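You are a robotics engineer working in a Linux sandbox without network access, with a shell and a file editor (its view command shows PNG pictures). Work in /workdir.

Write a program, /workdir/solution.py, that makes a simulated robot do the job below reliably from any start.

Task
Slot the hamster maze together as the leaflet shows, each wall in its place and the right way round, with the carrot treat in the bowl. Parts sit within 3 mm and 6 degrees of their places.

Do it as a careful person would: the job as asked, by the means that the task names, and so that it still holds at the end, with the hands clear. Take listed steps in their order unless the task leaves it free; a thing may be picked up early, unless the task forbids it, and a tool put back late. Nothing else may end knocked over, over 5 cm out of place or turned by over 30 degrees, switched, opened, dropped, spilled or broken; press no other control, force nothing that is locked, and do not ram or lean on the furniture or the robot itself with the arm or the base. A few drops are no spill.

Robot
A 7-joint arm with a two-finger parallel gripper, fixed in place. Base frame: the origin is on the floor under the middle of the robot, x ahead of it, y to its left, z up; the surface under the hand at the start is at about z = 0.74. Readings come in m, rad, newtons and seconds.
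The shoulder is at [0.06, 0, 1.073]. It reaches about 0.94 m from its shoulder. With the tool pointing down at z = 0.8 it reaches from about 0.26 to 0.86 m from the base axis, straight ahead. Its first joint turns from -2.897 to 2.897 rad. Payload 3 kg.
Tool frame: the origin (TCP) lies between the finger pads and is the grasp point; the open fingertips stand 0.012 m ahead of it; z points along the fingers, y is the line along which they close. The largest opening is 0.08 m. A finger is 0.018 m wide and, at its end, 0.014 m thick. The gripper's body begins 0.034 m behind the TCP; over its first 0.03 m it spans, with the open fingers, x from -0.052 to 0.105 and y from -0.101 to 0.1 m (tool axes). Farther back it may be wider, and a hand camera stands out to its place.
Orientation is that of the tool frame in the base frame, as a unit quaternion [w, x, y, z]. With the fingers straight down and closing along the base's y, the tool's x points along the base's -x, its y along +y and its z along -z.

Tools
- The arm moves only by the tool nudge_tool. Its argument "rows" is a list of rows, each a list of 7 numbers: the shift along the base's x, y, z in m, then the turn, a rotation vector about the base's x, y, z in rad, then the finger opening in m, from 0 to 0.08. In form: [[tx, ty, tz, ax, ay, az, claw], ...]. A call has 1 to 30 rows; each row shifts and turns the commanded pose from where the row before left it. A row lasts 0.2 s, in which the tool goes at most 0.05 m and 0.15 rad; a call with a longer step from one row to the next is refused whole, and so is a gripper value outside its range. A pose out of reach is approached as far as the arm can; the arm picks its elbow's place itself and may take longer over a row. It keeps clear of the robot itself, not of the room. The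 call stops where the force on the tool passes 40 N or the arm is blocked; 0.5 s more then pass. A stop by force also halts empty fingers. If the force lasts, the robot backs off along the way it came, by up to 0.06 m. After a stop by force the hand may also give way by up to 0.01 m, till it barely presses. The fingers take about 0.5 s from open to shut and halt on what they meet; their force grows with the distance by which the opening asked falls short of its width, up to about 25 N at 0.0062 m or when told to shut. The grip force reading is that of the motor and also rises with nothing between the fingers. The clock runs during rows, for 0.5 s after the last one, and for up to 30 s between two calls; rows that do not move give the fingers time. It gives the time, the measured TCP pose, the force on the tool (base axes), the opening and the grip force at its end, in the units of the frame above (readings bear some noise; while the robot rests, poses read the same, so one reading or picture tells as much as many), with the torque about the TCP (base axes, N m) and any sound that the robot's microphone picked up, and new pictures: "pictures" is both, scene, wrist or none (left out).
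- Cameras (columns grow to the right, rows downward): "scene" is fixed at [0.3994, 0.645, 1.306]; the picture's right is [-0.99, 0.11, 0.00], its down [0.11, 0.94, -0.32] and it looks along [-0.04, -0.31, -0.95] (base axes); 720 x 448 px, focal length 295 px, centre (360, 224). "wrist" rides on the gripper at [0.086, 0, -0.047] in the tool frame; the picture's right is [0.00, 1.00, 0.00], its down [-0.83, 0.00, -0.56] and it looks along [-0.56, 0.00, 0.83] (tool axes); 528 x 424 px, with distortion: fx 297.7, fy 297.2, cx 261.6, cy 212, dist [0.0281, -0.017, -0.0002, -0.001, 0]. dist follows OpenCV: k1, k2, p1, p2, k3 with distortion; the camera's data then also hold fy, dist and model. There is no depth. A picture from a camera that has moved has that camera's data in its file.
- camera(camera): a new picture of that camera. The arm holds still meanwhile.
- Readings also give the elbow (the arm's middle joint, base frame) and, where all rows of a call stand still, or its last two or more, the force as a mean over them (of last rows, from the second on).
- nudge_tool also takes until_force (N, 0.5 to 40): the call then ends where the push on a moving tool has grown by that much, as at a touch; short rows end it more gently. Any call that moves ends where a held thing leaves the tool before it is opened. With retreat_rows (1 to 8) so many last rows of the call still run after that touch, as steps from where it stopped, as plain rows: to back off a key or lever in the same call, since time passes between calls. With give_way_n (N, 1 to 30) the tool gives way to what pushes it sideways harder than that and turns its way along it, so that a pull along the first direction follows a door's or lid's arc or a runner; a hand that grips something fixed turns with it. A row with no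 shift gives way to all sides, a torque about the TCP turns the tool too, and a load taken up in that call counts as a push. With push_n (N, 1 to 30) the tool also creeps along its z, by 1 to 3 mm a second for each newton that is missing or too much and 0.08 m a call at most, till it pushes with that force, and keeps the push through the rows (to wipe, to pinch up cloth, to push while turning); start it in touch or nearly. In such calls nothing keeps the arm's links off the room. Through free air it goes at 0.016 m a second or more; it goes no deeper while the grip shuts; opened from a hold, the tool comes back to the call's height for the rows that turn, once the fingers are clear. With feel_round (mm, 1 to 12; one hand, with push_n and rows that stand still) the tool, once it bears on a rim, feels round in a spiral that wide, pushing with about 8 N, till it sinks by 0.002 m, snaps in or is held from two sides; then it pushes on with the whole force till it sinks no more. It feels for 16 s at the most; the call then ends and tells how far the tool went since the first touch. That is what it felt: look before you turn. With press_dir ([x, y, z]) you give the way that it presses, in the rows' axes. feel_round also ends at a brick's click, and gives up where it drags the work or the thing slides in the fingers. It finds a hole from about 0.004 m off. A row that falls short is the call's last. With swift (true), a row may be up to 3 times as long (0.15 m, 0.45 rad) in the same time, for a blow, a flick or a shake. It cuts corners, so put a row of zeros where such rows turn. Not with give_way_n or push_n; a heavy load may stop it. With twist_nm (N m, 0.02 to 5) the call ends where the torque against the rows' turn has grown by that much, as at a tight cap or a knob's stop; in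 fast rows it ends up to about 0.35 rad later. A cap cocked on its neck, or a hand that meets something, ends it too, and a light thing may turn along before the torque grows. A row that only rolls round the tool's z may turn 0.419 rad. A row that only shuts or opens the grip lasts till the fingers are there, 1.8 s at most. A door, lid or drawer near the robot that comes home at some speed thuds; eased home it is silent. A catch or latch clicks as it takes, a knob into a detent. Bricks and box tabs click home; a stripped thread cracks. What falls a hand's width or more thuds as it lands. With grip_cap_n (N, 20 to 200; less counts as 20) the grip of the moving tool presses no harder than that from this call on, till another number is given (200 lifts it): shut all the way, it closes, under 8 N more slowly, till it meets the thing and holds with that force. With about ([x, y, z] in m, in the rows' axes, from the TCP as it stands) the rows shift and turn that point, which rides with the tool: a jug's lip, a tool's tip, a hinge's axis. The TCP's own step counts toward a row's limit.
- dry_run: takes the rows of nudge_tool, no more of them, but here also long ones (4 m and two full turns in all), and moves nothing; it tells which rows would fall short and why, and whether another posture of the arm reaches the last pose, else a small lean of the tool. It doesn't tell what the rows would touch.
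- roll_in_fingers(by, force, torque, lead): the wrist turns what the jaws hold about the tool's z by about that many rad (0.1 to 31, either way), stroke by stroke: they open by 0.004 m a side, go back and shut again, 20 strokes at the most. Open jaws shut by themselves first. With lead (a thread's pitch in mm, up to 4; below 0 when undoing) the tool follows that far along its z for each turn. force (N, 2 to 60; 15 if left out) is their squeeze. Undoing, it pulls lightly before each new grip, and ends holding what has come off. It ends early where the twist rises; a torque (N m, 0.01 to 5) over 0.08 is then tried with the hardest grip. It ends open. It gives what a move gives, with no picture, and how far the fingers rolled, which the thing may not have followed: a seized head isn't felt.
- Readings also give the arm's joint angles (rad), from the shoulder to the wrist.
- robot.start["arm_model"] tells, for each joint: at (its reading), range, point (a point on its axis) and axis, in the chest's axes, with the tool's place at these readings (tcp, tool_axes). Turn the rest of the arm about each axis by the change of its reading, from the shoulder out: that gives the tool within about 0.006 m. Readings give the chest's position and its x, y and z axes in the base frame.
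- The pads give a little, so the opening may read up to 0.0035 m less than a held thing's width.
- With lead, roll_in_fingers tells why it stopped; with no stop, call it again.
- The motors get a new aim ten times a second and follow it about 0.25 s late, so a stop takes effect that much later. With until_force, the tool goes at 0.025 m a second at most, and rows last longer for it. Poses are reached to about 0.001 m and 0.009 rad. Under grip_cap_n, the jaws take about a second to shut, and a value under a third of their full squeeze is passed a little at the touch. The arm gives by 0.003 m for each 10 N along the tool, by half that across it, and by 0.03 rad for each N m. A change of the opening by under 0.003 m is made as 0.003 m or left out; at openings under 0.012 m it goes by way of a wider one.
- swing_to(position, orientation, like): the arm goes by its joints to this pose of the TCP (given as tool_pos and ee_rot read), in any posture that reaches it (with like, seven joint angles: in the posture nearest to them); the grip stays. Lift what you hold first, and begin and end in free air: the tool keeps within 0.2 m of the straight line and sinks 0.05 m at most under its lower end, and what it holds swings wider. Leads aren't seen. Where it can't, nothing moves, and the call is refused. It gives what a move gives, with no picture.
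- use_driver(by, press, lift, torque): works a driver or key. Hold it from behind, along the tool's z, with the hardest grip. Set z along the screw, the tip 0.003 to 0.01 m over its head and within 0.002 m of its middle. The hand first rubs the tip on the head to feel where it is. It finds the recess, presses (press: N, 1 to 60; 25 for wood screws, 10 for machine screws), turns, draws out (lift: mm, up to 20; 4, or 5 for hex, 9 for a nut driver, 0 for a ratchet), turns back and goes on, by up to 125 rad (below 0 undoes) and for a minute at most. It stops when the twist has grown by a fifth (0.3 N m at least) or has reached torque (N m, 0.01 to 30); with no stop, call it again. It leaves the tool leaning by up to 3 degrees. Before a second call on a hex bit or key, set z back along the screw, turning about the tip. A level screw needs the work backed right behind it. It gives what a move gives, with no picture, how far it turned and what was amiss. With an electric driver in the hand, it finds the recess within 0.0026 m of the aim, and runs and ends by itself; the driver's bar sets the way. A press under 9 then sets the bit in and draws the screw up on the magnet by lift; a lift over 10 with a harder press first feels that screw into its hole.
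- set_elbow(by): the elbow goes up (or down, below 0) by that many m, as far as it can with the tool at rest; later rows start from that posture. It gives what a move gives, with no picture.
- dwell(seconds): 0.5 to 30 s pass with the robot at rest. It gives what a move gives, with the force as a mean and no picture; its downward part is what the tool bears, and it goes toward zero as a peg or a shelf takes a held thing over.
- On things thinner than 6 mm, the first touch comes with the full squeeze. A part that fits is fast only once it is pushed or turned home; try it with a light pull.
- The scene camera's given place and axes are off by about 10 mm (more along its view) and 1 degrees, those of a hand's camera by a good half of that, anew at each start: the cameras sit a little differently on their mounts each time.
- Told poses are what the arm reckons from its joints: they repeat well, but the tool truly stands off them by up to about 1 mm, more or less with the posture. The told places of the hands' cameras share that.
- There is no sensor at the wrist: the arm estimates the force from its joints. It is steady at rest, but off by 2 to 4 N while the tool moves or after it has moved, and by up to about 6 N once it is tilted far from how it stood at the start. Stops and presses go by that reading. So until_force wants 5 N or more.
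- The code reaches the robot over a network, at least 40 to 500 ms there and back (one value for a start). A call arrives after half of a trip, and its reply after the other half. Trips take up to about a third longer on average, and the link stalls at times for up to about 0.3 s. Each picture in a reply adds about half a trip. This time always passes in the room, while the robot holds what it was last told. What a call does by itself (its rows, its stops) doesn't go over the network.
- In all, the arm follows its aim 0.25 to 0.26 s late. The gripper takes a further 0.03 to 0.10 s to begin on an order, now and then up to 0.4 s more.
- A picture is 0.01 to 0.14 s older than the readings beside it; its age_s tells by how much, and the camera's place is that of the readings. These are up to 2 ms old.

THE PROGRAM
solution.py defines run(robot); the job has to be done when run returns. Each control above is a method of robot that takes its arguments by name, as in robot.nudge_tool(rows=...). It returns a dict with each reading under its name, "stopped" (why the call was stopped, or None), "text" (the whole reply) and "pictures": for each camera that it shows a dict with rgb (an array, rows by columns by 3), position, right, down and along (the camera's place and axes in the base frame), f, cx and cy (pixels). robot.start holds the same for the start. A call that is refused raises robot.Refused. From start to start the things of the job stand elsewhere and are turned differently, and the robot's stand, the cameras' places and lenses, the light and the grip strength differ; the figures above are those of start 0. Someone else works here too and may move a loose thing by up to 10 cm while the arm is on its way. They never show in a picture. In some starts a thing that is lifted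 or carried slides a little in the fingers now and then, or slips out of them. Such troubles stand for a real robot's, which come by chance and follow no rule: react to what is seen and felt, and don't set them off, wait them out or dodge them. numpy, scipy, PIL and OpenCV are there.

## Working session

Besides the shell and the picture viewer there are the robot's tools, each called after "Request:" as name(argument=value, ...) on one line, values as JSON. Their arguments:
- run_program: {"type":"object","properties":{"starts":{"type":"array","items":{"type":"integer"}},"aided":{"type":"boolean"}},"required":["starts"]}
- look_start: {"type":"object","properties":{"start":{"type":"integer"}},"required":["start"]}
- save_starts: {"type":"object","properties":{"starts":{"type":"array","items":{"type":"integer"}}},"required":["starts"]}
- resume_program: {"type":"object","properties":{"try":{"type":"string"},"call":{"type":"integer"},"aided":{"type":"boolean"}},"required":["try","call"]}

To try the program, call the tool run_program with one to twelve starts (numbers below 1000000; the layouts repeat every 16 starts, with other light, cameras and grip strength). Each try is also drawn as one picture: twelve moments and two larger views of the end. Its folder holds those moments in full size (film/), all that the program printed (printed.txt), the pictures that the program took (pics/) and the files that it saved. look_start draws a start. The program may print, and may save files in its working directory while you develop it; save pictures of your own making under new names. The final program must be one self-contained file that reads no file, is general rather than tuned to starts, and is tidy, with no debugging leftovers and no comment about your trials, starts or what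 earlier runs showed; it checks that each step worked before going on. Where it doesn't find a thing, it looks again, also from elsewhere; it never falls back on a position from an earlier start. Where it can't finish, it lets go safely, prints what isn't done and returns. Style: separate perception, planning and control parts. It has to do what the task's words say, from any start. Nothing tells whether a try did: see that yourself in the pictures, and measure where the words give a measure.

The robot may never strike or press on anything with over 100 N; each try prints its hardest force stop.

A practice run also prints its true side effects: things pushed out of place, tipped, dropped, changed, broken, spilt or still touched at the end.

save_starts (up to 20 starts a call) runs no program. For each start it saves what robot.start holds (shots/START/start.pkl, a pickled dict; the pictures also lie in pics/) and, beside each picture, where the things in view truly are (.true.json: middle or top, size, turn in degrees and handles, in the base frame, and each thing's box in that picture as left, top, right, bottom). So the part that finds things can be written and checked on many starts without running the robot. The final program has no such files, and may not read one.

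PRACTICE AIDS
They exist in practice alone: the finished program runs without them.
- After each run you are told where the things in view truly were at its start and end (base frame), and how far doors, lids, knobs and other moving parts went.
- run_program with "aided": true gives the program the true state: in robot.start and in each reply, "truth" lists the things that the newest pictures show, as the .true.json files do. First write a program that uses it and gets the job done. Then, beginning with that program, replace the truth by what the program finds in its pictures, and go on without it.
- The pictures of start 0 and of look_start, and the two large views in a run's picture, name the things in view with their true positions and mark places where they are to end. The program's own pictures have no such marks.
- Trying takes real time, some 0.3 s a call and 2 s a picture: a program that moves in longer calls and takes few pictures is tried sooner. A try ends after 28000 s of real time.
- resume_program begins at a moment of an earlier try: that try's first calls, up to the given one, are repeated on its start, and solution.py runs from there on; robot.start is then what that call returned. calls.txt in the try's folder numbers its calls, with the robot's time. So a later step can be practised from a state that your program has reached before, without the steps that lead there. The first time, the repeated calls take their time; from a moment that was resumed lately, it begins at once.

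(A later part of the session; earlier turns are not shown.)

Request:
run_program(starts=[1,2,3,4,5,6,7,8], aided=true)

```text
start 1: the program ran to its end; ended at 561 s after 437 calls; force stops 0; side effects: maze marker0 on the floor; picture: runs/010_start1/film.png
truly, at the start (base frame, m): green long wall middle [0.388, 0.637, 0.79], turned -45.0 degrees; yellow long wall middle [0.459, 0.708, 0.79], turned -45.0 degrees; blue long wall middle [0.353, 0.602, 0.79], turned -45.0 degrees; brown long wall middle [0.424, 0.672, 0.79], turned -45.0 degrees; brown cross wall middle [0.769, 0.264, 0.784], turned -45.0 degrees; red cross wall middle [0.832, 0.2, 0.784], turned -45.0 degrees; white cross wall middle [0.737, 0.296, 0.784], turned -45.0 degrees; pink cross wall middle [0.8, 0.232, 0.784], turned -45.0 degrees; brown cross wall middle [0.864, 0.168, 0.784], turned -45.0 degrees; green marker post middle [0.263, 0.593, 0.809], turned -45.0 degrees; red marker post middle [0.305, 0.55, 0.809], turned -45.0 degrees; treat bowl middle [0.296, 0.435, 0.753], turned 35.0 degrees; carrot treat middle [0.61, 0.161, 0.756], turned 6.0 degrees; maze floor middle [0.595, 0.415, 0.757], turned -45.0 degrees; hamster maze work board middle [0.571, 0.419, 0.752], turned -45.0 degrees
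truly, at the end (base frame, m): green long wall middle [0.539, 0.359, 0.794], turned -45.0 degrees; yellow long wall middle [0.582, 0.402, 0.794], turned -45.0 degrees; blue long wall middle [0.624, 0.444, 0.794], turned -45.0 degrees; brown long wall middle [0.666, 0.486, 0.794], turned -45.0 degrees; brown cross wall middle [0.688, 0.338, 0.8], turned -45.0 degrees; red cross wall middle [0.561, 0.465, 0.8], turned -45.0 degrees; white cross wall middle [0.603, 0.423, 0.8], turned -45.0 degrees; pink cross wall middle [0.646, 0.381, 0.8], turned -45.0 degrees; brown cross wall middle [0.519, 0.508, 0.8], turned -45.0 degrees; green marker post middle [0.133, 0.432, 0.006], turned -122.0 degrees; red marker post middle [0.527, 0.253, 0.759], turned -58.0 degrees; treat bowl middle [0.624, 0.317, 0.766], turned 16.0 degrees; carrot treat middle [0.626, 0.319, 0.765], turned 47.0 degrees; maze floor middle [0.595, 0.415, 0.757], turned -45.0 degrees; hamster maze work board middle [0.571, 0.419, 0.752], turned -45.0 degrees; leaflet middle [0.793, 0.677, 0.873], turned -38.0 degrees
7   68.8] yaw -12 tilt 23 z[  9. 129.]
   #418 nudge t533 at[-119.1 -119.3  110.1] off[-0.4  0.5  0.6] [ 0.  -0.  -0.2] F[ 0.1 -0.1 -0. ] gap 15.2 q3 0.52 
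  pic170 measure 0.43 slid [38.2  1.4 -6. ] [-1.  27.3 -0.2]
  sight c[-125.8 -111.    64.7] r[-1.6 -1.7 -0.2] TRUE c[-133.3 -105.5   67.8] yaw -12 tilt 23 z[  8. 128.]
   #420 nudge t534 at[-119.2 -119.2  109. ] off[-0.5  0.8  0.2] [-0.2 -0.1  0.1] F[ 0.3  0.3 -0.7] gap 15.2 q3 0.59 
   #421 nudge t537 at[-119.1 -119.9   90. ] off[-0.4  0.1  0. ] [-0.2 -0.1  0.1] F[ 0.9  0.4 -0.4] gap 15.2 q3 0.60 
  pic171 measure 0.42 slid [34.6  1.2 -4.8] [-0.9 25.6 -0.2]
  sight c[-128.4 -109.3   45.4] r[1.  1.1 0.4] TRUE c[-134.  -104.8   48.8] yaw -11 tilt 25 z[-11. 108.]
   #423 nudge t539 at[-119.2 -119.7  111.4] off[-0.5  0.4  0.4] [-0.2 -0.1  0.1] F[ 0.3  1.1 -1.2] gap 15.2 q3 0.60 
  pic172 measure 0.45 slid [36.4  1.1 -5.2] [-0.9 27.  -0.2]
  sight c[-128.2 -109.4   66.3] r[0.  0.1 0.4] TRUE c[-134.  -104.8   69.8] yaw -11 tilt 25 z[ 10. 129.]
   #425 nudge t540 at[-116.  -118.7  109.8] off[-0.4 -0.2  0.6] [-0.2 -0.  -0. ] F[ 0.8  0.6 -1.5] gap 15.2 q3 0.59 
  pic173 measure 0.41 slid [40.4  1.2 -6.3] [-0.9 30.1 -0.2]
  sight c[-124.6 -108.7   64. ] r[-2.2 -2.1 -0.1] TRUE c[-131.1 -103.4   67.8] yaw -12 tilt 25 z[  9. 128.]
   #427 nudge t542 at[-114.5 -119.5  109.1] off[-0.2 -0.   0.2] [-0.2 -0.5 -0.2] F[ 1.5  0.9 -1.3] gap 15.2 q3 0.67 
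   #428 nudge t545 at[-114.8 -119.6   90.7] off[-0.5 -0.2  0.7] [-0.  -0.  -0.1] F[ 0.5 -0.5  0.3] gap 15.2 q3 0.70 
  pic174 measure 0.42 slid [37.5  1.2 -5.1] [-0.9 28.4 -0.2]
  sight c[-125.7 -106.8   46. ] r[ 1.5  1.2 -0.1] TRUE c[-131.9 -102.7   49.8] yaw -11 tilt 28 z[ -8. 109.]
   #430 nudge t547 at[-114.5 -119.4  111.3] off[-0.2  0.1  0.3] [-0.  -0.  -0.1] F[ 0.8 -0.1 -1. ] gap 15.2 q3 0.69 
TROUBLE green post the green post does not go into its place
   #431 nudge t548 at[-114.5 -119.4  111.2] off[-0.2  0.1  0.2] [-0.  -0.  -0.1] F[ 0.7 -0.1 -1. ] gap 30.4 q3 0.69 
   #432 nudge t549 at[-114.9 -119.3  170.3] off[-0.6  0.2  0.3] [-0.  -0.  -0.1] F[0.8 0.1 0.2] gap 30.4 q3 0.67  heard: thud, thud
   #433 nudge t552 at[-115.  -167.7  219.3] off[-0.1  0.8  0.1] [-0.5 -0.2 -0.1] F[ 1.   0.6 -0. ] gap 79.9 q3 0.52 
   #435 nudge t557 at[ -66.2 -118.4  219. ] off[-0.5  0.9 -0.2] [-0.2 -0.1 -0. ] F[ 0.1 -0.8  0.8] gap 79.9 q3 0.52 
   #437 nudge t561 at[ -1.3 -29.9 223.6] off[-1.3  0.5 -0.8] [-0.1 -0.3  0.1] F[ 1.2 -0.1 -0.3] gap 79.9 q3 0.27 
calls 437 pics 177 real 879

start 2: the program ran to its end; ended at 577 s after 410 calls; force stops 0; side effects: maze marker0 on the floor; picture: runs/010_start2/film.png
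truly, at the start (base frame, m): green long wall middle [0.575, 0.176, 0.79], turned -90.0 degrees; yellow long wall middle [0.675, 0.176, 0.79], turned -90.0 degrees; blue long wall middle [0.525, 0.176, 0.79], turned -90.0 degrees; brown long wall middle [0.625, 0.176, 0.79], turned -90.0 degrees; brown cross wall middle [0.58, -0.357, 0.784], turned -90.0 degrees; red cross wall middle [0.58, -0.447, 0.784], turned -90.0 degrees; white cross wall middle [0.58, -0.312, 0.784], turned -90.0 degrees; pink cross wall middle [0.58, -0.402, 0.784], turned -90.0 degrees; brown cross wall middle [0.58, -0.492, 0.784], turned -90.0 degrees; green marker post middle [0.455, 0.233, 0.809], turned -90.0 degrees; red marker post middle [0.455, 0.173, 0.809], turned -90.0 degrees; treat bowl middle [0.369, 0.029, 0.753], turned -140.0 degrees; carrot treat middle [0.403, -0.283, 0.756], turned -6.0 degrees; maze floor middle [0.564, -0.127, 0.757], turned -90.0 degrees; hamster maze work board middle [0.55, -0.107, 0.752], turned -90.0 degrees
truly, at the end (base frame, m): green long wall middle [0.486, -0.127, 0.794], turned -90.0 degrees; yellow long wall middle [0.546, -0.127, 0.794], turned -90.0 degrees; blue long wall middle [0.606, -0.127, 0.794], turned -90.0 degrees; brown long wall middle [0.666, -0.127, 0.794], turned -90.0 degrees; brown cross wall middle [0.576, -0.006, 0.8], turned -90.0 degrees; red cross wall middle [0.576, -0.066, 0.8], turned -90.0 degrees; white cross wall middle [0.576, -0.126, 0.8], turned -90.0 degrees; pink cross wall middle [0.576, -0.187, 0.8], turned -90.0 degrees; brown cross wall middle [0.576, -0.246, 0.8], turned -90.0 degrees; red marker post middle [0.408, -0.214, 0.76], turned -104.0 degrees; treat bowl middle [0.369, 0.029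, 0.753], turned -140.0 degrees; carrot treat middle [0.515, -0.221, 0.76], turned 91.0 degrees; maze floor middle [0.564, -0.126, 0.757], turned -90.0 degrees; hamster maze work board middle [0.55, -0.107, 0.752], turned -90.0 degrees; leaflet middle [0.888, -0.159, 0.873], turned -100.0 degrees
; the commanded p
  pic161 measure 0.70 slid [0.8 0.3 8.6] [-0.1 -0.4  0. ]
  sight c[-127.3 -107.1   52. ] r[1.4 1.3 0.1] TRUE c[-127.2 -106.7   60.2] yaw -45 tilt 0 z[  0. 121.]
   #394 nudge t556 at[-127.4 -106.5  121.3] off[ 0.   0.1 -0.4] [-0.  0. -0.] F[2.9 0.1 1.4] gap 15.3 q3 -1.54 
  pic162 measure 0.62 slid [0.  0.1 9.2] [ 0.1 -0.4  0. ]
  sight c[-127.9 -106.5   65.2] r[1.5 1.2 0.1] TRUE c[-127.2 -106.7   74.2] yaw -45 tilt 0 z[ 14. 135.]
   #396 nudge t558 at[-127.7 -108.5  121.3] off[0.1 0.2 0.2] [0.  0.2 0.1] F[3.2 0.6 1.4] gap 15.3 q3 -1.54 
  pic163 measure 0.56 slid [2.1 0.1 9.6] [0.1 0.9 0. ]
  sight c[-126.7 -110.3   65.1] r[-0.9 -0.7  0.1] TRUE c[-126.2 -109.7   74.2] yaw -45 tilt 1 z[ 14. 135.]
   #398 nudge t559 at[-127.6 -108.7  120.5] off[-0.2  0.6 -0. ] [-0.3  0.3  0.3] F[2.7 1.1 0.9] gap 15.3 q3 -1.54 
   #399 nudge t562 at[-127.5 -109.2  101.9] off[-0.   0.1 -0. ] [0.2 0.  0.2] F[2.6 0.1 1. ] gap 15.3 q3 -1.60 
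  pic164 measure 0.47 slid [ 5.4 -0.  10.6] [0.1 2.1 0. ]
  sight c[-125.2 -111.3   44.5] r[-0.7 -1.   0. ] TRUE c[-126.2 -108.7   55.2] yaw -45 tilt 0 z[ -6. 116.]
   #401 nudge t564 at[-127.1 -109.3  122.6] off[ 0.3 -0.  -0.3] [0.2 0.  0.2] F[ 1.4 -0.8  1.3] gap 15.3 q3 -1.53 
  pic165 measure 0.57 slid [ 3.5 -0.4 11.6] [0.3 1.5 0. ]
  sight c[-126.1 -110.4   64. ] r[-0.2 -0.7  0. ] TRUE c[-126.2 -108.7   75.2] yaw -45 tilt 0 z[ 15. 136.]
   #403 nudge t566 at[-125.9 -107.   123.4] off[-0.5  0.  -0. ] [-0.1  0.3  0.3] F[ 1.8 -0.5  1.6] gap 15.3 q3 -1.54 
  pic166 measure 0.59 slid [ 5.8 -0.1 11.8] [0.2 2.9 0. ]
  sight c[-125.1 -108.9   64.7] r[-1.2 -0.7  0.1] TRUE c[-126.2 -106.8   76.2] yaw -45 tilt 1 z[ 16. 137.]
   #405 nudge t568 at[-124.7 -107.2  122.9] off[-0.1  0.1 -0.4] [0.2 0.2 0.4] F[ 2.6 -0.8  2.2] gap 15.3 q3 -1.54 
   #406 nudge t570 at[-124.6 -107.3  107.5] off[0.1 0.  3.3] [0.2 0.2 0.4] F[ 1.9 -0.8  3. ] gap 15.3 q3 -1.59 row 11: TOUCHs was asked; the commanded 
  pic167 measure 0.62 slid [ 2.3 -0.3 11.3] [0.3 1.2 0. ]
  sight c[-125.7 -106.2   49.1] r[1.5 1.1 0.1] TRUE c[-125.2 -105.7   61.2] yaw -45 tilt 2 z[  0. 121.]
   #408 nudge t572 at[-124.6 -107.4  107.5] off[ 0.  -0.1 -0. ] [0. 0. 0.] F[ 1.8 -0.8  2.3] gap 24.1 q3 -1.59 
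   #409 nudge t574 at[-124.2 -107.6  137.5] off[ 0.3 -0.3 -0. ] [ 0.  -0.1 -0.1] F[ 1.5 -0.1  0.8] gap 24.1 q3 -1.49  heard: thud, thud
   #410 nudge t577 at[  0.6 -30.8 224.9] off[ 0.6 -0.4  0.5] [-0.   0.  -0.2] F[ 1.1 -1.2  1.8] gap 24.1 q3 -1.48 
calls 410 pics 168 real 883

start 3: the program ran to its end; ended at 525 s after 361 calls; force stops 0; side effects: none; picture: runs/010_start3/film.png
truly, at the start (base frame, m): green long wall middle [0.388, 0.566, 0.79], turned -45.0 degrees; yellow long wall middle [0.459, 0.637, 0.79], turned -45.0 degrees; blue long wall middle [0.353, 0.531, 0.79], turned -45.0 degrees; brown long wall middle [0.424, 0.602, 0.79], turned -45.0 degrees; brown cross wall middle [0.769, 0.193, 0.784], turned -45.0 degrees; red cross wall middle [0.832, 0.129, 0.784], turned -45.0 degrees; white cross wall middle [0.737, 0.225, 0.784], turned -45.0 degrees; pink cross wall middle [0.8, 0.161, 0.784], turned -45.0 degrees; brown cross wall middle [0.864, 0.098, 0.784], turned -45.0 degrees; green marker post middle [0.263, 0.522, 0.809], turned -45.0 degrees; red marker post middle [0.305, 0.479, 0.809], turned -45.0 degrees; treat bowl middle [0.311, 0.359, 0.758], turned -20.0 degrees; carrot treat middle [0.624, 0.034, 0.747], turned -176.0 degrees
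truly, at the end (base frame, m): green long wall middle [0.54, 0.289, 0.794], turned -45.0 degrees; yellow long wall middle [0.582, 0.332, 0.794], turned -45.0 degrees; blue long wall middle [0.625, 0.374, 0.794], turned -45.0 degrees; brown long wall middle [0.667, 0.417, 0.794], turned -45.0 degrees; brown cross wall middle [0.744, 0.218, 0.765], turned 36.0 degrees; red cross wall middle [0.561, 0.395, 0.8], turned -45.0 degrees; white cross wall middle [0.603, 0.353, 0.8], turned -45.0 degrees; pink cross wall middle [0.646, 0.31, 0.8], turned -45.0 degrees; brown cross wall middle [0.518, 0.438, 0.8], turned -45.0 degrees; green marker post middle [0.432, 0.356, 0.814], turned -56.0 degrees; red marker post middle [0.565, 0.174, 0.765], turned -14.0 degrees; treat bowl middle [0.624, 0.246, 0.766], turned 28.0 degrees; carrot treat middle [0.626, 0.245, 0.765], turned 132.0 degrees; maze floor middle [0.595, 0.345, 0.757], turned -45.0 degrees; hamster maze work board middle [0.571, 0.349, 0.752], turned -45.0 degrees; leaflet middle [0.786, 0.563, 0.873], turned -45.0 degrees
-0. ]
  sight c[-125.6 -108.9   45.2] r[1.2 1.4 0.1] TRUE c[-125.6 -109.2   55.5] yaw -12 tilt 0 z[ -5. 116.]
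   #345 nudge t503 at[-125.3 -109.4  122.1] off[-0.3 -0.3  0.4] [ 0.1 -0.  -0. ] F[ 1.1  2.8 -0.1] gap 15.6 q3 -0.31 
  pic138 measure 0.50 slid [ 4.7  1.1 10. ] [-0.5  1.7 -0. ]
  sight c[-124.8 -110.1   65.4] r[-0.4 -0.1  0.1] TRUE c[-126.3 -108.5   76.5] yaw -12 tilt 0 z[ 16. 137.]
   #347 nudge t505 at[-126.3 -108.6  120.9] off[-0.3 -0.2  0. ] [ 0.1 -0.2  0.1] F[ 0.9  0.9 -0.6] gap 15.6 q3 -0.31 
  pic139 measure 0.49 slid [ 6.3  1.1 10.3] [-0.5  2.9 -0. ]
  sight c[-125.9 -109.1   63.9] r[-0.8 -0.9  0.1] TRUE c[-127.1 -107.8   75.5] yaw -11 tilt 1 z[ 14. 136.]
   #349 nudge t507 at[-125.5 -109.1  121. ] off[-0.4 -0.1 -0.5] [0.2 0.2 0.2] F[ 0.1  2.3 -1.7] gap 15.6 q3 -0.30 
   #350 nudge t510 at[-125.5 -108.8  106.4] off[-0.3  0.2  4.1] [0.1 0.2 0. ] F[ 0.3  1.8 -0.8] gap 15.6 q3 -0.28 row 10: TOUCHs was asked; the commanded 
  pic140 measure 0.63 slid [ 0.2  1.  11.4] [-0.5 -1.1 -0. ]
  sight c[-127.6 -107.3   48.2] r[2.8 3.  0.1] TRUE c[-127.1 -107.8   60.5] yaw -11 tilt 2 z[  0. 121.]
   #352 nudge t512 at[-125.5 -109.1  123.3] off[ 0.  -0.3 -0. ] [ 0.  -0.   0.2] F[ 0.1  0.4 -2. ] gap 15.6 q3 -0.29 
  pic141 measure 0.54 slid [ 1.5  1.  11.6] [-0.5 -0.3 -0. ]
  sight c[-127.3 -107.9   65.4] r[2.2 2.5 0.1] TRUE c[-127.  -107.8   78.5] yaw -11 tilt 2 z[ 17. 139.]
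   #354 nudge t513 at[-127.5 -108.7  122.2] off[ 0.2 -0.  -0.2] [-0.1 -0.   0.1] F[-0.9  1.3 -0.7] gap 15.6 q3 -0.31 
  pic142 measure 0.59 slid [ 2.3  0.9 12.9] [-0.4  0.  -0. ]
  sight c[-126.2 -109.7   62.6] r[-0.2 -0.4 -0. ] TRUE c[-127.  -109.2   76.5] yaw -11 tilt 1 z[ 16. 137.]
   #356 nudge t515 at[-128.1 -109.8  124.1] off[ 0.2 -0.6 -0.2] [-0.3  0.1  0.1] F[ 0.7  1.4 -1.1] gap 15.6 q3 -0.30 
   #357 nudge t518 at[-128.1 -109.3  106.1] off[ 0.2 -0.1  1.2] [-0.3  0.1  0.1] F[ 0.2  2.3 -0.6] gap 15.6 q3 -0.29 row 12: TOUCHs was asked; the commanded 
  pic143 measure 0.55 slid [ 1.6  0.6 12.4] [-0.3  0.3 -0. ]
  sight c[-128.  -109.9   47.3] r[-0.4 -0.1 -0. ] TRUE c[-127.8 -109.9   61.5] yaw -11 tilt 1 z[  0. 121.]
   #359 nudge t520 at[-128.  -109.2  106.1] off[ 0.1  0.1 -0. ] [0. 0. 0.] F[ 0.6  2.4 -1.4] gap 23.7 q3 -0.29 
   #360 nudge t522 at[-127.7 -109.7  135.5] off[ 0.4 -0.4 -0.6] [-0. -0. -0.] F[-0.   0.7 -2. ] gap 23.7 q3 -0.30 
   #361 nudge t525 at[ -0.  -29.8 224.3] off[-0.   0.5 -0.2] [ 0.1 -0.1  0.2] F[ 0.3  1.4 -1. ] gap 23.7 q3 -0.43 
calls 361 pics 144 real 765

start 4: the program ran to its end; ended at 507 s after 380 calls; force stops 0; side effects: none; picture: runs/010_start4/film.png
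truly, at the start (base frame, m): green long wall middle [0.459, 0.496, 0.79], turned -45.0 degrees; yellow long wall middle [0.53, 0.566, 0.79], turned -45.0 degrees; blue long wall middle [0.424, 0.46, 0.79], turned -45.0 degrees; brown long wall middle [0.494, 0.531, 0.79], turned -45.0 degrees; brown cross wall middle [0.839, 0.122, 0.784], turned -45.0 degrees; red cross wall middle [0.903, 0.059, 0.784], turned -45.0 degrees; white cross wall middle [0.808, 0.154, 0.784], turned -45.0 degrees; pink cross wall middle [0.871, 0.091, 0.784], turned -45.0 degrees; brown cross wall middle [0.935, 0.027, 0.784], turned -45.0 degrees; green marker post middle [0.334, 0.451, 0.809], turned -45.0 degrees; red marker post middle [0.376, 0.409, 0.809], turned -45.0 degrees; treat bowl middle [0.453, 0.305, 0.762], turned -140.0 degrees; carrot treat middle [0.733, 0.112, 0.756], turned -51.0 degrees; maze floor middle [0.665, 0.274, 0.757], turned -45.0 degrees; hamster maze work board middle [0.641, 0.278, 0.752], turned -45.0 degrees
truly, at the end (base frame, m): green long wall middle [0.61, 0.218, 0.794], turned -45.0 degrees; yellow long wall middle [0.653, 0.261, 0.794], turned -45.0 degrees; blue long wall middle [0.695, 0.303, 0.794], turned -45.0 degrees; brown long wall middle [0.737, 0.346, 0.794], turned -45.0 degrees; brown cross wall middle [0.589, 0.367, 0.8], turned -45.0 degrees; red cross wall middle [0.631, 0.325, 0.8], turned -45.0 degrees; white cross wall middle [0.674, 0.283, 0.8], turned -45.0 degrees; pink cross wall middle [0.84, 0.112, 0.765], turned 36.0 degrees; brown cross wall middle [0.919, 0.012, 0.784], turned -45.0 degrees; green marker post middle [0.434, 0.26, 0.754], turned 5.0 degrees; red marker post middle [0.634, 0.102, 0.764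], turned -19.0 degrees; treat bowl middle [0.695, 0.176, 0.766], turned -78.0 degrees; carrot treat middle [0.697, 0.174, 0.765], turned -35.0 degrees; maze floor middle [0.666, 0.275, 0.757], turned -45.0 degrees; hamster maze work board middle [0.641, 0.278, 0.752], turned -45.0 degrees; leaflet middle [0.888, 0.497, 0.873], turned -40.0 degrees
 2.2 -0.2] gap 15.0 q3 0.51 
  pic147 measure 0.40 slid [31.2 -0.5 24. ] [ 0.5 17.1  0.2]
  sight c[-125.7 -109.3   43.6] r[ 1.2  0.4 -0.3] TRUE c[-128.4 -105.1   67.2] yaw -27 tilt 16 z[  8. 130.]
   #364 nudge t487 at[-121.7 -116.   136.8] off[-0.3 -0.4  0.5] [-0.  -0.1 -0.1] F[ 0.2  0.2 -0.6] gap 15.0 q3 0.52 
  pic148 measure 0.40 slid [35.9 -0.5 21.9] [ 0.5 19.4  0.2]
  sight c[-124.7 -111.6   65.7] r[-0.8 -0.8 -0.4] TRUE c[-128.4 -105.1   89.2] yaw -27 tilt 16 z[ 29. 152.]
   #366 nudge t488 at[-122.  -113.9  135.6] off[-0.3  0.   0.6] [-0.2  0.   0. ] F[-0.4 -0.6 -0.2] gap 15.0 q3 0.53 
  pic149 measure 0.31 slid [39.4 -0.7 21.6] [ 0.7 22.1  0.2]
  sight c[-126.1 -109.1   63.6] r[-2.4 -1.4  0.1] TRUE c[-129.1 -103.    88.2] yaw -26 tilt 17 z[ 29. 151.]
   #368 nudge t490 at[-120.1 -116.6  135.7] off[-0.2  0.3  0.2] [-0.1 -0.  -0.1] F[-2.7  0.  -0.9] gap 15.0 q3 0.58 
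   #369 nudge t493 at[-119.7 -117.2  117.9] off[ 0.2 -0.3  0.9] [-0.1 -0.  -0.1] F[ 0.2 -1.1 -0.8] gap 15.0 q3 0.58 
  pic150 measure 0.34 slid [37.9 -0.9 25.9] [ 0.7 20.4  0.2]
  sight c[-126.  -108.2   42.8] r[ 1.5  0.8 -0.1] TRUE c[-128.4 -103.7   71.2] yaw -26 tilt 19 z[ 12. 133.]
   #371 nudge t495 at[-120.2 -116.8  138.7] off[-0.3  0.1  0.7] [-0.1 -0.  -0.1] F[-0.6  1.5 -0.6] gap 15.0 q3 0.58 
  pic151 measure 0.25 slid [37.9 -0.9 25.9] [ 0.7 20.4  0.2]
  sight c[-126.1 -108.2   63.8] r[ 1.5  0.8 -0.1] TRUE c[-128.4 -103.7   92.2] yaw -26 tilt 19 z[ 33. 154.]
   #373 nudge t497 at[-122.  -116.3  139.7] off[0.1 0.  0.6] [ 0.3 -0.1 -0.3] F[1.2 1.9 0.5] gap 15.0 q3 0.56 
  pic152 measure 0.25 slid [37.9 -0.9 25.9] [ 0.7 20.4  0.2]
  sight c[-127.3 -109.4   64.4] r[ 0.4 -0.  -0.1] TRUE c[-130.5 -104.4   92.2] yaw -26 tilt 18 z[ 33. 155.]
   #375 nudge t498 at[-122.  -116.2  139.6] off[0.1 0.  0.4] [0.1 0.  0.1] F[ 0.3 -0.6  0.5] gap 15.0 q3 0.56 
   #376 nudge t501 at[-122.2 -116.3  121.6] off[-0.  -0.1  0.8] [0.1 0.  0.1] F[-0.7 -0.8  1.4] gap 15.0 q3 0.55 
  pic153 measure 0.30 slid [37.9 -0.9 25.9] [ 0.7 20.4  0.2]
  sight c[-127.5 -109.9   46.5] r[-0.1  0.1  0.4] TRUE c[-129.8 -105.1   74.2] yaw -26 tilt 18 z[ 15. 137.]
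   #378 nudge t502 at[-122.  -116.3  121.7] off[ 0.1 -0.1  0.9] [0.1 0.  0.1] F[-0.7 -0.8  1.4] gap 24.0 q3 0.55 
   #379 nudge t504 at[-122.2 -116.4  151.8] off[-0.  -0.1  1. ] [0.1 0.  0.1] F[-0.9  1.1 -1.7] gap 24.0 q3 0.56 
   #380 nudge t507 at[ -0.7 -31.  225.3] off[-0.7 -0.6  0.9] [0.  0.1 0.1] F[-0.7  1.3 -0.9] gap 24.0 q3 0.28 
calls 380 pics 154 real 699

start 5: the program ran to its end; ended at 611 s after 439 calls; force stops 0; side effects: none; picture: runs/010_start5/film.png
truly, at the start (base frame, m): green long wall middle [0.424, 0.531, 0.79], turned -45.0 degrees; yellow long wall middle [0.494, 0.602, 0.79], turned -45.0 degrees; blue long wall middle [0.388, 0.496, 0.79], turned -45.0 degrees; brown long wall middle [0.459, 0.566, 0.79], turned -45.0 degrees; brown cross wall middle [0.804, 0.158, 0.784], turned -45.0 degrees; red cross wall middle [0.868, 0.094, 0.784], turned -45.0 degrees; white cross wall middle [0.772, 0.189, 0.784], turned -45.0 degrees; pink cross wall middle [0.836, 0.126, 0.784], turned -45.0 degrees; brown cross wall middle [0.899, 0.062, 0.784], turned -45.0 degrees; green marker post middle [0.298, 0.486, 0.809], turned -45.0 degrees; red marker post middle [0.341, 0.444, 0.809], turned -45.0 degrees; treat bowl middle [0.326, 0.337, 0.757], turned 36.0 degrees
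truly, at the end (base frame, m): green long wall middle [0.423, 0.531, 0.79], turned -45.0 degrees; yellow long wall middle [0.618, 0.297, 0.794], turned -45.0 degrees; blue long wall middle [0.66, 0.339, 0.794], turned -45.0 degrees; brown long wall middle [0.461, 0.565, 0.79], turned -45.0 degrees; brown cross wall middle [0.554, 0.402, 0.8], turned -45.0 degrees; red cross wall middle [0.596, 0.36, 0.8], turned -45.0 degrees; white cross wall middle [0.639, 0.317, 0.8], turned -45.0 degrees; pink cross wall middle [0.682, 0.275, 0.8], turned -46.0 degrees; brown cross wall middle [0.724, 0.233, 0.8], turned -45.0 degrees; green marker post middle [0.429, 0.304, 0.755], turned -167.0 degrees; red marker post middle [0.642, 0.206, 0.802], turned -39.0 degrees; treat bowl middle [0.66, 0.211, 0.766], turned 75.0 degrees; carrot treat middle [0.658, 0.213, 0.765], turned -47.0 degrees; maze floor middle [0.631, 0.309, 0.757], turned -45.0 degrees; hamster maze work board middle [0.606, 0.313, 0.752], turned -45.0 degrees; leaflet middle [0.867, 0.498, 0.873], turned -51.0 degrees
q3 0.43 
  pic171 measure 0.32 slid [34.4 -1.  -8.3] [ 0.6 22.2 -0.3]
  sight c[-126.7 -107.9   45.4] r[-0.8 -0.9  0.3] TRUE c[-134.3  -99.7   45.7] yaw -9 tilt 21 z[-14. 107.]
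   #423 nudge t589 at[-122.5 -111.8  108.2] off[-0.6 -0.2 -0.6] [-0.3  0.1  0.2] F[-1.2  0.1 -0.6] gap 15.8 q3 0.43 
  pic172 measure 0.43 slid [38.2 -1.1 -9. ] [ 0.7 24.8 -0.3]
  sight c[-125.8 -109.3   65.2] r[-2.6 -2.8  0.3] TRUE c[-134.3 -101.1   66.7] yaw -9 tilt 21 z[  6. 127.]
   #425 nudge t591 at[-119.5 -113.9  108.2] off[-0.2  0.1  0.4] [-0.1  0.   0.1] F[-1.  -0.6 -1.2] gap 15.8 q3 0.49 
  pic173 measure 0.36 slid [ 41.5  -0.8 -10. ] [ 0.5 27.3 -0.3]
  sight c[-124.4 -110.1   64.8] r[-1.7 -1.8 -0.1] TRUE c[-132.9 -101.1   67.7] yaw -8 tilt 25 z[  8. 127.]
   #427 nudge t592 at[-119.3 -114.2  107.6] off[-0.5  0.6  0.5] [-0.1 -0.2 -0.1] F[-1.3 -0.1 -1.2] gap 15.8 q3 0.53 
   #428 nudge t596 at[-119.1 -114.6   89.3] off[-0.2  0.2  0.6] [-0.  -0.1  0. ] F[-1.5 -0.1  1. ] gap 15.8 q3 0.54 
  pic174 measure 0.32 slid [39.5 -1.3 -9.2] [ 0.7 26.8 -0.3]
  sight c[-126.3 -108.2   46.3] r[ 0.6  0.  -0.1] TRUE c[-133.6 -100.4   49.7] yaw -8 tilt 27 z[ -9. 109.]
   #430 nudge t598 at[-119.2 -114.5  109.8] off[-0.3  0.3  0.1] [-0.1 -0.2 -0.1] F[-1.1 -1.  -1.2] gap 15.8 q3 0.53 
  pic175 measure 0.31 slid [39.2 -1.1 -8.7] [ 0.6 26.9 -0.3]
  sight c[-126.8 -107.8   66.5] r[ 0.4  0.  -0.1] TRUE c[-133.6 -100.4   69.7] yaw -8 tilt 27 z[ 11. 129.]
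   #432 nudge t599 at[-118.6 -115.7  108.6] off[-0.4  0.   0.8] [-0.1  0.  -0.1] F[-1.2  0.4 -0.5] gap 15.8 q3 0.53 
  pic176 measure 0.39 slid [37.1 -1.2 -7.8] [ 0.7 25.8 -0.3]
  sight c[-127.3 -108.4   65.4] r[ 0.8  0.9 -0.1] TRUE c[-133.6 -101.8   68.7] yaw -9 tilt 27 z[ 10. 128.]
   #434 nudge t601 at[-118.1 -116.   107.9] off[-0.6 -0.2  0.8] [-0.2  0.3 -0.2] F[-0.6  0.1 -0.4] gap 15.8 q3 0.51 
   #435 nudge t604 at[-118.1 -115.7   89.6] off[-0.6  0.1  0.6] [-0.2  0.3 -0.2] F[-0.9 -0.1 -0.4] gap 15.8 q3 0.52 
  pic177 measure 0.35 slid [35.7 -1.2 -8.1] [ 0.7 25.1 -0.3]
  sight c[-126.1 -108.6   47.1] r[ 0.3  0.8 -0.1] TRUE c[-132.2 -101.8   48.7] yaw -9 tilt 26 z[-10. 109.]
   #437 nudge t606 at[-118.1 -115.7   89.7] off[-0.6  0.1  0.7] [-0.2  0.3  0.3] F[-1.6 -0.6 -0.3] gap 23.8 q3 0.52 
   #438 nudge t607 at[-117.8 -115.4  118.9] off[-0.3  0.3 -0.1] [-0.2  0.3  0.3] F[-1.3 -0.6 -1.3] gap 23.8 q3 0.51 
   #439 nudge t610 at[ -0.6 -30.5 224.9] off[-0.6 -0.1  0.5] [-0.1  0.2  0.1] F[-1.3 -1.1 -1.1] gap 23.8 q3 0.17 
calls 439 pics 178 real 849

start 6: the program ran to its end; ended at 489 s after 343 calls; force stops 0; side effects: none; picture: runs/010_start6/film.png
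truly, at the start (base frame, m): green long wall middle [0.424, 0.531, 0.79], turned -45.0 degrees; yellow long wall middle [0.494, 0.602, 0.79], turned -45.0 degrees; blue long wall middle [0.388, 0.496, 0.79], turned -45.0 degrees; brown long wall middle [0.459, 0.566, 0.79], turned -45.0 degrees; brown cross wall middle [0.804, 0.158, 0.784], turned -45.0 degrees; red cross wall middle [0.868, 0.094, 0.784], turned -45.0 degrees; white cross wall middle [0.772, 0.19, 0.784], turned -45.0 degrees; pink cross wall middle [0.836, 0.126, 0.784], turned -45.0 degrees; brown cross wall middle [0.899, 0.062, 0.784], turned -45.0 degrees; green marker post middle [0.298, 0.486, 0.809], turned -45.0 degrees; red marker post middle [0.341, 0.444, 0.809], turned -45.0 degrees; treat bowl middle [0.317, 0.345, 0.757], turned 131.0 degrees; carrot treat middle [0.622, 0.081, 0.756], turned 142.0 degrees; maze floor middle [0.63, 0.309, 0.757], turned -45.0 degrees; hamster maze work board middle [0.606, 0.313, 0.752], turned -45.0 degrees
truly, at the end (base frame, m): green long wall middle [0.574, 0.253, 0.794], turned -45.0 degrees; yellow long wall middle [0.617, 0.296, 0.794], turned -45.0 degrees; blue long wall middle [0.659, 0.338, 0.794], turned -45.0 degrees; brown long wall middle [0.701, 0.381, 0.794], turned -45.0 degrees; brown cross wall middle [0.723, 0.233, 0.8], turned -45.0 degrees; red cross wall middle [0.595, 0.359, 0.8], turned -45.0 degrees; white cross wall middle [0.638, 0.317, 0.8], turned -45.0 degrees; pink cross wall middle [0.68, 0.274, 0.8], turned -45.0 degrees; brown cross wall middle [0.553, 0.402, 0.8], turned -45.0 degrees; green marker post middle [0.452, 0.382, 0.77], turned 9.0 degrees; red marker post middle [0.582, 0.111, 0.757], turned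 -15.0 degrees; treat bowl middle [0.66, 0.212, 0.766], turned 164.0 degrees; carrot treat middle [0.66, 0.21, 0.769], turned 127.0 degrees; maze floor middle [0.63, 0.309, 0.757], turned -45.0 degrees; hamster maze work board middle [0.606, 0.313, 0.752], turned -45.0 degrees; leaflet middle [0.834, 0.507, 0.873], turned -48.0 degrees
31 measure 0.56 slid [ 6.5 -0.2  5. ] [0.3 2.4 0. ]
  sight c[-127.6 -108.6   54.7] r[ 0.8  0.7 -0.3] TRUE c[-129.2 -106.5   60.5] yaw -15 tilt 1 z[  0. 121.]
   #327 nudge t469 at[-127.9 -107.8  118.3] off[-0.4 -0.6 -0.2] [0. 0. 0.] F[ 0.3 -0.6 -0.4] gap 15.1 q3 0.07 
  pic132 measure 0.46 slid [ 4.2 -0.1  6.3] [0.2 0.8 0. ]
  sight c[-128.2 -108.6   64.1] r[ 2.   1.9 -0.3] TRUE c[-129.2 -106.5   70.5] yaw -15 tilt 1 z[ 10. 132.]
   #329 nudge t471 at[-127.7 -106.2  118.4] off[-0.   0.1 -0.4] [0.1 0.2 0.2] F[0.1 0.1 0.6] gap 15.1 q3 0.06 
  pic133 measure 0.61 slid [ 6.2 -0.2  7.5] [0.3 1.6 0. ]
  sight c[-125.6 -109.4   63.4] r[-0.5 -0.5  0.2] TRUE c[-127.1 -107.2   70.5] yaw -14 tilt 1 z[ 11. 132.]
   #331 nudge t472 at[-127.9 -107.4  120.1] off[ 0.2 -0.4  0.2] [0.2 0.1 0.4] F[ 0.7 -0.8 -1. ] gap 15.1 q3 0.06 
   #332 nudge t475 at[-127.7 -107.2  107.5] off[ 0.4 -0.2  7. ] [0.2 0.1 0.4] F[1.3 0.3 1.3] gap 15.1 q3 0.06 row 9: TOUCHs was asked; the commanded p
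  pic134 measure 0.52 slid [ 1.  -0.1  9. ] [ 0.2 -1.4 -0. ]
  sight c[-127.8 -108.7   50.6] r[2.1 2.1 0.2] TRUE c[-128.5 -107.2   60.5] yaw -14 tilt 1 z[  0. 121.]
   #334 nudge t477 at[-127.9 -107.3  121.5] off[-0.1 -0.2 -0. ] [-0. -0. -0.] F[ 0.7  1.1 -0.5] gap 15.1 q3 0.07 
  pic135 measure 0.53 slid [0.2 0.4 9.3] [-0.  -1.5 -0. ]
  sight c[-128.5 -108.5   64.1] r[2.1 2.3 0.2] TRUE c[-128.5 -107.2   73.5] yaw -14 tilt 1 z[ 14. 135.]
   #336 nudge t479 at[-127.1 -105.6  121.4] off[-0.1 -0.5 -0.4] [-0.1  0.4 -0.4] F[ 0.5  0.5 -1.2] gap 15.1 q3 0.05 
  pic136 measure 0.73 slid [ 1.2  0.4 11.1] [-0.1 -1.1 -0. ]
  sight c[-124.9 -108.9   62.9] r[-0.4  0.2 -0.3] TRUE c[-125.7 -107.2   74.5] yaw -15 tilt 3 z[ 13. 136.]
   #338 nudge t480 at[-128.1 -104.6  123.3] off[-0.3  0.4 -0.2] [-0.2  0.  -0.3] F[ 0.8 -0.8 -0.3] gap 15.1 q3 0.05 
   #339 nudge t483 at[-128.3 -104.9  107.4] off[-0.5  0.1  3.3] [-0.2  0.  -0.3] F[ 1.1 -0.2  1.6] gap 15.1 q3 0.05 row 11: TOUCHs was asked; the commanded 
  pic137 measure 0.65 slid [-3.6  0.8 10.2] [-0.3 -3.8 -0. ]
  sight c[-127.3 -106.7   48.9] r[1.8 1.6 0.1] TRUE c[-126.4 -106.5   59.5] yaw -14 tilt 4 z[ -1. 121.]
   #341 nudge t485 at[-128.3 -104.9  107.4] off[0. 0. 0.] [0. 0. 0.] F[ 1.1 -0.1  1.2] gap 24.1 q3 0.05 
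   #342 nudge t486 at[-128.5 -105.   137.3] off[-0.2 -0.1 -0.1] [-0. -0.  0.] F[-0.   0.1 -0.9] gap 24.1 q3 0.06 
   #343 nudge t489 at[  0.  -30.6 224.4] off[ 0.  -0.2  0. ] [0.  0.1 0.3] F[-0.4 -0.5 -0.2] gap 24.1 q3 -0.07 
calls 343 pics 138 real 698

start 7: the program ran to its end; ended at 461 s after 373 calls; force stops 0; side effects: maze marker0 on the floor; picture: runs/010_start7/film.png
truly, at the start (base frame, m): green long wall middle [0.388, 0.566, 0.79], turned -45.0 degrees; yellow long wall middle [0.459, 0.637, 0.79], turned -45.0 degrees; blue long wall middle [0.353, 0.531, 0.79], turned -45.0 degrees; brown long wall middle [0.424, 0.602, 0.79], turned -45.0 degrees; brown cross wall middle [0.769, 0.193, 0.784], turned -45.0 degrees; red cross wall middle [0.832, 0.129, 0.784], turned -45.0 degrees; white cross wall middle [0.737, 0.225, 0.784], turned -45.0 degrees; pink cross wall middle [0.8, 0.161, 0.784], turned -45.0 degrees; brown cross wall middle [0.864, 0.098, 0.784], turned -45.0 degrees; green marker post middle [0.263, 0.522, 0.809], turned -45.0 degrees; red marker post middle [0.305, 0.479, 0.809], turned -45.0 degrees; treat bowl middle [0.35, 0.445, 0.762], turned 90.0 degrees; carrot treat middle [0.618, 0.075, 0.756], turned -4.0 degrees; maze floor middle [0.595, 0.344, 0.757], turned -45.0 degrees; hamster maze work board middle [0.571, 0.349, 0.752], turned -45.0 degrees
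truly, at the end (base frame, m): green long wall middle [0.54, 0.289, 0.794], turned -45.0 degrees; yellow long wall middle [0.582, 0.331, 0.794], turned -45.0 degrees; blue long wall middle [0.624, 0.374, 0.794], turned -45.0 degrees; brown long wall middle [0.667, 0.416, 0.794], turned -45.0 degrees; brown cross wall middle [0.518, 0.437, 0.8], turned -45.0 degrees; red cross wall middle [0.561, 0.395, 0.8], turned -45.0 degrees; white cross wall middle [0.603, 0.353, 0.8], turned -45.0 degrees; pink cross wall middle [0.646, 0.31, 0.8], turned -45.0 degrees; brown cross wall middle [0.688, 0.268, 0.8], turned -45.0 degrees; red marker post middle [0.557, 0.168, 0.761], turned -19.0 degrees; treat bowl middle [0.624, 0.246, 0.766], turned 30.0 degrees; carrot treat middle [0.624, 0.247, 0.769], turned 35.0 degrees; maze floor middle [0.595, 0.345, 0.757], turned -45.0 degrees; hamster maze work board middle [0.571, 0.349, 0.752], turned -45.0 degrees; leaflet middle [0.807, 0.573, 0.873], turned -41.0 degrees
1 6.3] [-0.   1.6  0. ]
  sight c[-126.2 -107.7   54.2] r[ 1.5  1.2 -0.4] TRUE c[-129.2 -105.5   60.3] yaw -15 tilt 2 z[  0. 121.]
   #357 nudge t444 at[-127.4 -107.9  117.7] off[-0.1 -0.4 -0. ] [0. 0. 0.] F[ 0.3 -0.4 -1.6] gap 15.2 q3 -0.22 
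  pic145 measure 0.70 slid [4.  0.2 7.7] [-0.1  0.1  0. ]
  sight c[-127.3 -107.2   64.1] r[ 2.5  2.3 -0.4] TRUE c[-129.2 -105.5   71.3] yaw -15 tilt 2 z[ 11. 133.]
   #359 nudge t445 at[-128.5 -107.2  118.6] off[0.2 0.3 0.5] [0.1 0.2 0.1] F[ 0.5 -1.8 -0.3] gap 15.2 q3 -0.24 
  pic146 measure 0.72 slid [6.9 0.1 8.6] [-0.   2.1  0. ]
  sight c[-126.2 -109.5   63.8] r[-1.2 -1.2  0.1] TRUE c[-129.1 -106.9   72.3] yaw -15 tilt 1 z[ 12. 133.]
   #361 nudge t446 at[-128.  -108.8  118.9] off[-0.1 -0.1  0.1] [-0.1 -0.   0.2] F[ 0.2 -1.1  0.3] gap 15.2 q3 -0.23 
   #362 nudge t449 at[-127.8 -108.9  106.5] off[ 0.2 -0.2  6.4] [-0.1 -0.   0.2] F[-1.1 -0.1  0.9] gap 15.2 q3 -0.22 row 9: TOUCHs was asked; the commanded p
  pic147 measure 0.67 slid [6.  0.1 8.7] [0.  2.1 0. ]
  sight c[-126.9 -109.5   51.7] r[-0.2 -0.2  0.1] TRUE c[-129.2 -108.3   59.3] yaw -14 tilt 0 z[  0. 121.]
   #364 nudge t450 at[-128.  -109.1  120.8] off[-0.2 -0.2 -0.3] [-0.  0. -0.] F[-2.1  0.1 -0.3] gap 15.2 q3 -0.23 
  pic148 measure 0.62 slid [8.4 0.1 9.4] [0.  3.6 0. ]
  sight c[-126.7 -110.4   65.4] r[-1.3 -1.3  0.1] TRUE c[-129.1 -108.4   74.3] yaw -14 tilt 0 z[ 14. 135.]
   #366 nudge t452 at[-125.4 -108.3  120.9] off[-0.2 -0.   0.6] [-0.2  0.1 -0.4] F[-1.9  0.1 -0.2] gap 15.2 q3 -0.22 
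  pic149 measure 0.67 slid [10.5  0.2 10.6] [-0.1  5.   0. ]
  sight c[-124.7 -108.8   64.1] r[-1.1 -0.9 -0.3] TRUE c[-127.  -106.2   74.3] yaw -15 tilt 2 z[ 14. 136.]
   #368 nudge t453 at[-125.  -108.9  120.8] off[0.1 0.2 0.2] [ 0.1  0.1 -0.1] F[-1.6  0.1 -0.4] gap 15.2 q3 -0.20 
   #369 nudge t456 at[-125.2 -108.8  106.5] off[-0.1  0.2  4.3] [ 0.1  0.1 -0.1] F[-1.5  0.2  1.1] gap 15.0 q3 -0.19 row 11: TOUCHs was asked; the commanded 
  pic150 measure 0.54 slid [12.2  0.2 11.7] [-0.1  6.1  0. ]
  sight c[-125.4 -108.3   48.4] r[-0.6 -0.7  0.2] TRUE c[-128.5 -106.2   60.3] yaw -14 tilt 3 z[ -1. 122.]
   #371 nudge t457 at[-125.2 -108.8  106.5] off[0. 0. 0.] [0. 0. 0.] F[-1.6  0.1  1. ] gap 24.0 q3 -0.19 
   #372 nudge t458 at[-124.9 -109.4  136. ] off[ 0.3 -0.6 -0.5] [-0. -0. -0.] F[-0.3 -0.6  0.4] gap 24.0 q3 -0.20  heard: thud
   #373 nudge t461 at[  0.  -30.2 224.3] off[ 0.   0.2 -0.1] [0.2 0.2 0.2] F[-1.2 -1.3  0.8] gap 24.0 q3 -0.35 
calls 373 pics 151 real 692

start 8: the program ran to its end; ended at 538 s after 341 calls; force stops 0; side effects: none; picture: runs/010_start8/film.png
truly, at the start (base frame, m): green long wall middle [0.424, 0.531, 0.79], turned -45.0 degrees; yellow long wall middle [0.494, 0.602, 0.79], turned -45.0 degrees; blue long wall middle [0.388, 0.496, 0.79], turned -45.0 degrees; brown long wall middle [0.459, 0.566, 0.79], turned -45.0 degrees; brown cross wall middle [0.804, 0.158, 0.784], turned -45.0 degrees; red cross wall middle [0.868, 0.094, 0.784], turned -45.0 degrees; white cross wall middle [0.772, 0.189, 0.784], turned -45.0 degrees; pink cross wall middle [0.836, 0.126, 0.784], turned -45.0 degrees; brown cross wall middle [0.899, 0.062, 0.784], turned -45.0 degrees; green marker post middle [0.298,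 0.486, 0.809], turned -45.0 degrees; red marker post middle [0.341, 0.444, 0.809], turned -45.0 degrees; treat bowl middle [0.346, 0.383, 0.762], turned 90.0 degrees; carrot treat middle [0.607, 0.127, 0.756], turned -9.0 degrees; hamster maze work board middle [0.606, 0.313, 0.752], turned -45.0 degrees; maze floor middle [0.63, 0.309, 0.757], turned -45.0 degrees
truly, at the end (base frame, m): green long wall middle [0.574, 0.253, 0.794], turned -45.0 degrees; yellow long wall middle [0.616, 0.296, 0.794], turned -45.0 degrees; blue long wall middle [0.659, 0.338, 0.794], turned -45.0 degrees; brown long wall middle [0.701, 0.381, 0.794], turned -45.0 degrees; brown cross wall middle [0.723, 0.232, 0.8], turned -45.0 degrees; red cross wall middle [0.595, 0.359, 0.8], turned -45.0 degrees; white cross wall middle [0.637, 0.317, 0.8], turned -45.0 degrees; pink cross wall middle [0.68, 0.274, 0.8], turned -45.0 degrees; brown cross wall middle [0.553, 0.402, 0.8], turned -45.0 degrees; green marker post middle [0.443, 0.269, 0.758], turned -94.0 degrees; red marker post middle [0.583, 0.115, 0.758], turned 8.0 degrees; treat bowl middle [0.659, 0.211, 0.766], turned 134.0 degrees; carrot treat middle [0.66, 0.212, 0.765], turned -40.0 degrees; maze floor middle [0.63, 0.309, 0.757], turned -45.0 degrees; hamster maze work board middle [0.606, 0.313, 0.752], turned -45.0 degrees; leaflet middle [0.852, 0.479, 0.873], turned -49.0 degrees
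30 measure 0.75 slid [7.7 0.7 4.1] [-0.4  3.6  0. ]
  sight c[-126.7 -108.4   55.2] r[1.  0.9 0.1] TRUE c[-128.4 -107.1   60.4] yaw -14 tilt 3 z[ -1. 122.]
   #325 nudge t515 at[-126.6 -108.9  117.2] off[0.  0.  0.1] [-0.  0. -0.] F[ 0.4 -0.4 -1.1] gap 15.0 q3 0.09 
  pic131 measure 0.67 slid [12.6  0.9  4.7] [-0.4  6.3  0. ]
  sight c[-125.5 -109.7   64.3] r[-0.9 -1.   0.1] TRUE c[-128.4 -107.1   69.4] yaw -14 tilt 3 z[  9. 132.]
   #327 nudge t517 at[-125.7 -109.7  116.8] off[ 1.  -0.1 -0.6] [0.3 0.3 0.1] F[0.7 2.  1.6] gap 15.0 q3 0.11 
  pic132 measure 0.57 slid [14.6  1.   5.1] [-0.4  8.  -0. ]
  sight c[-125.8 -109.9   63.4] r[-1.  -1.   0.1] TRUE c[-128.4 -107.1   69.4] yaw -14 tilt 5 z[  9. 132.]
   #329 nudge t519 at[-125.9 -109.9  117.9] off[ 0.7  0.4 -0.6] [-0.3  0.2  0.1] F[0.4 0.5 2.4] gap 15.0 q3 0.12 
   #330 nudge t522 at[-126.1 -110.   106.5] off[0.5 0.3 7.5] [-0.3  0.2  0.1] F[0.7 0.1 1.6] gap 15.0 q3 0.12 row 9: TOUCHs was asked; the commanded p
  pic133 measure 0.55 slid [9.  1.3 7.3] [-0.6  4.3  0. ]
  sight c[-128.6 -108.4   51.7] r[1.9 2.7 0.1] TRUE c[-129.9 -107.1   59.4] yaw -14 tilt 6 z[ -1. 122.]
   #332 nudge t524 at[-126.4 -110.   120. ] off[-0.4 -0.1  0. ] [ 0. -0.  0.] F[ 2.1 -0.9  2. ] gap 15.0 q3 0.12 
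  pic134 measure 0.66 slid [8.8 1.3 9.5] [-0.6  4.3  0. ]
  sight c[-129.  -108.3   62.8] r[2.  2.8 0.1] TRUE c[-129.9 -107.1   73.4] yaw -14 tilt 6 z[ 12. 135.]
   #334 nudge t526 at[-125.5 -108.7  121.6] off[-0.1 -0.7 -0.2] [0.4 0.2 0.2] F[-1.3  1.2  0.6] gap 15.0 q3 0.09 
  pic135 measure 0.61 slid [10.6  1.4 10.5] [-0.6  5.9  0. ]
  sight c[-125.2 -108.3   63.4] r[-0.8 -1.   0.1] TRUE c[-126.3 -107.8   74.4] yaw -14 tilt 3 z[ 14. 136.]
   #336 nudge t528 at[-124.5 -109.3  123. ] off[ 0.1 -0.3  0.1] [ 0.4 -0.2 -0.3] F[0.2 1.1 1.4] gap 15.0 q3 0.10 
   #337 nudge t531 at[-124.5 -109.2  106.9] off[ 0.  -0.2  2.9] [ 0.4 -0.2 -0.3] F[ 0.3 -0.3  0.9] gap 15.0 q3 0.10 row 12: TOUCHs was asked; the commanded 
  pic136 measure 0.58 slid [12.4  1.5 11.5] [-0.7  6.8  0. ]
  sight c[-124.6 -108.5   47.3] r[-0.8 -1.  -0.4] TRUE c[-126.3 -107.8   60.4] yaw -15 tilt 4 z[ -1. 122.]
   #339 nudge t533 at[-124.5 -109.2  106.9] off[0. 0. 0.] [0. 0. 0.] F[ 0.4 -0.5  0.7] gap 24.0 q3 0.10 
   #340 nudge t535 at[-124.3 -109.8  136.7] off[ 0.3 -0.5 -0.2] [-0.  0. -0.] F[ 0.8  0.6 -0.8] gap 24.0 q3 0.11 
   #341 nudge t538 at[  0.3 -30.3 224. ] off[ 0.3  0.  -0.4] [ 0.1 -0.  -0.1] F[-1.3 -0.3  0.1] gap 24.0 q3 -0.06 
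calls 341 pics 137 real 755
```

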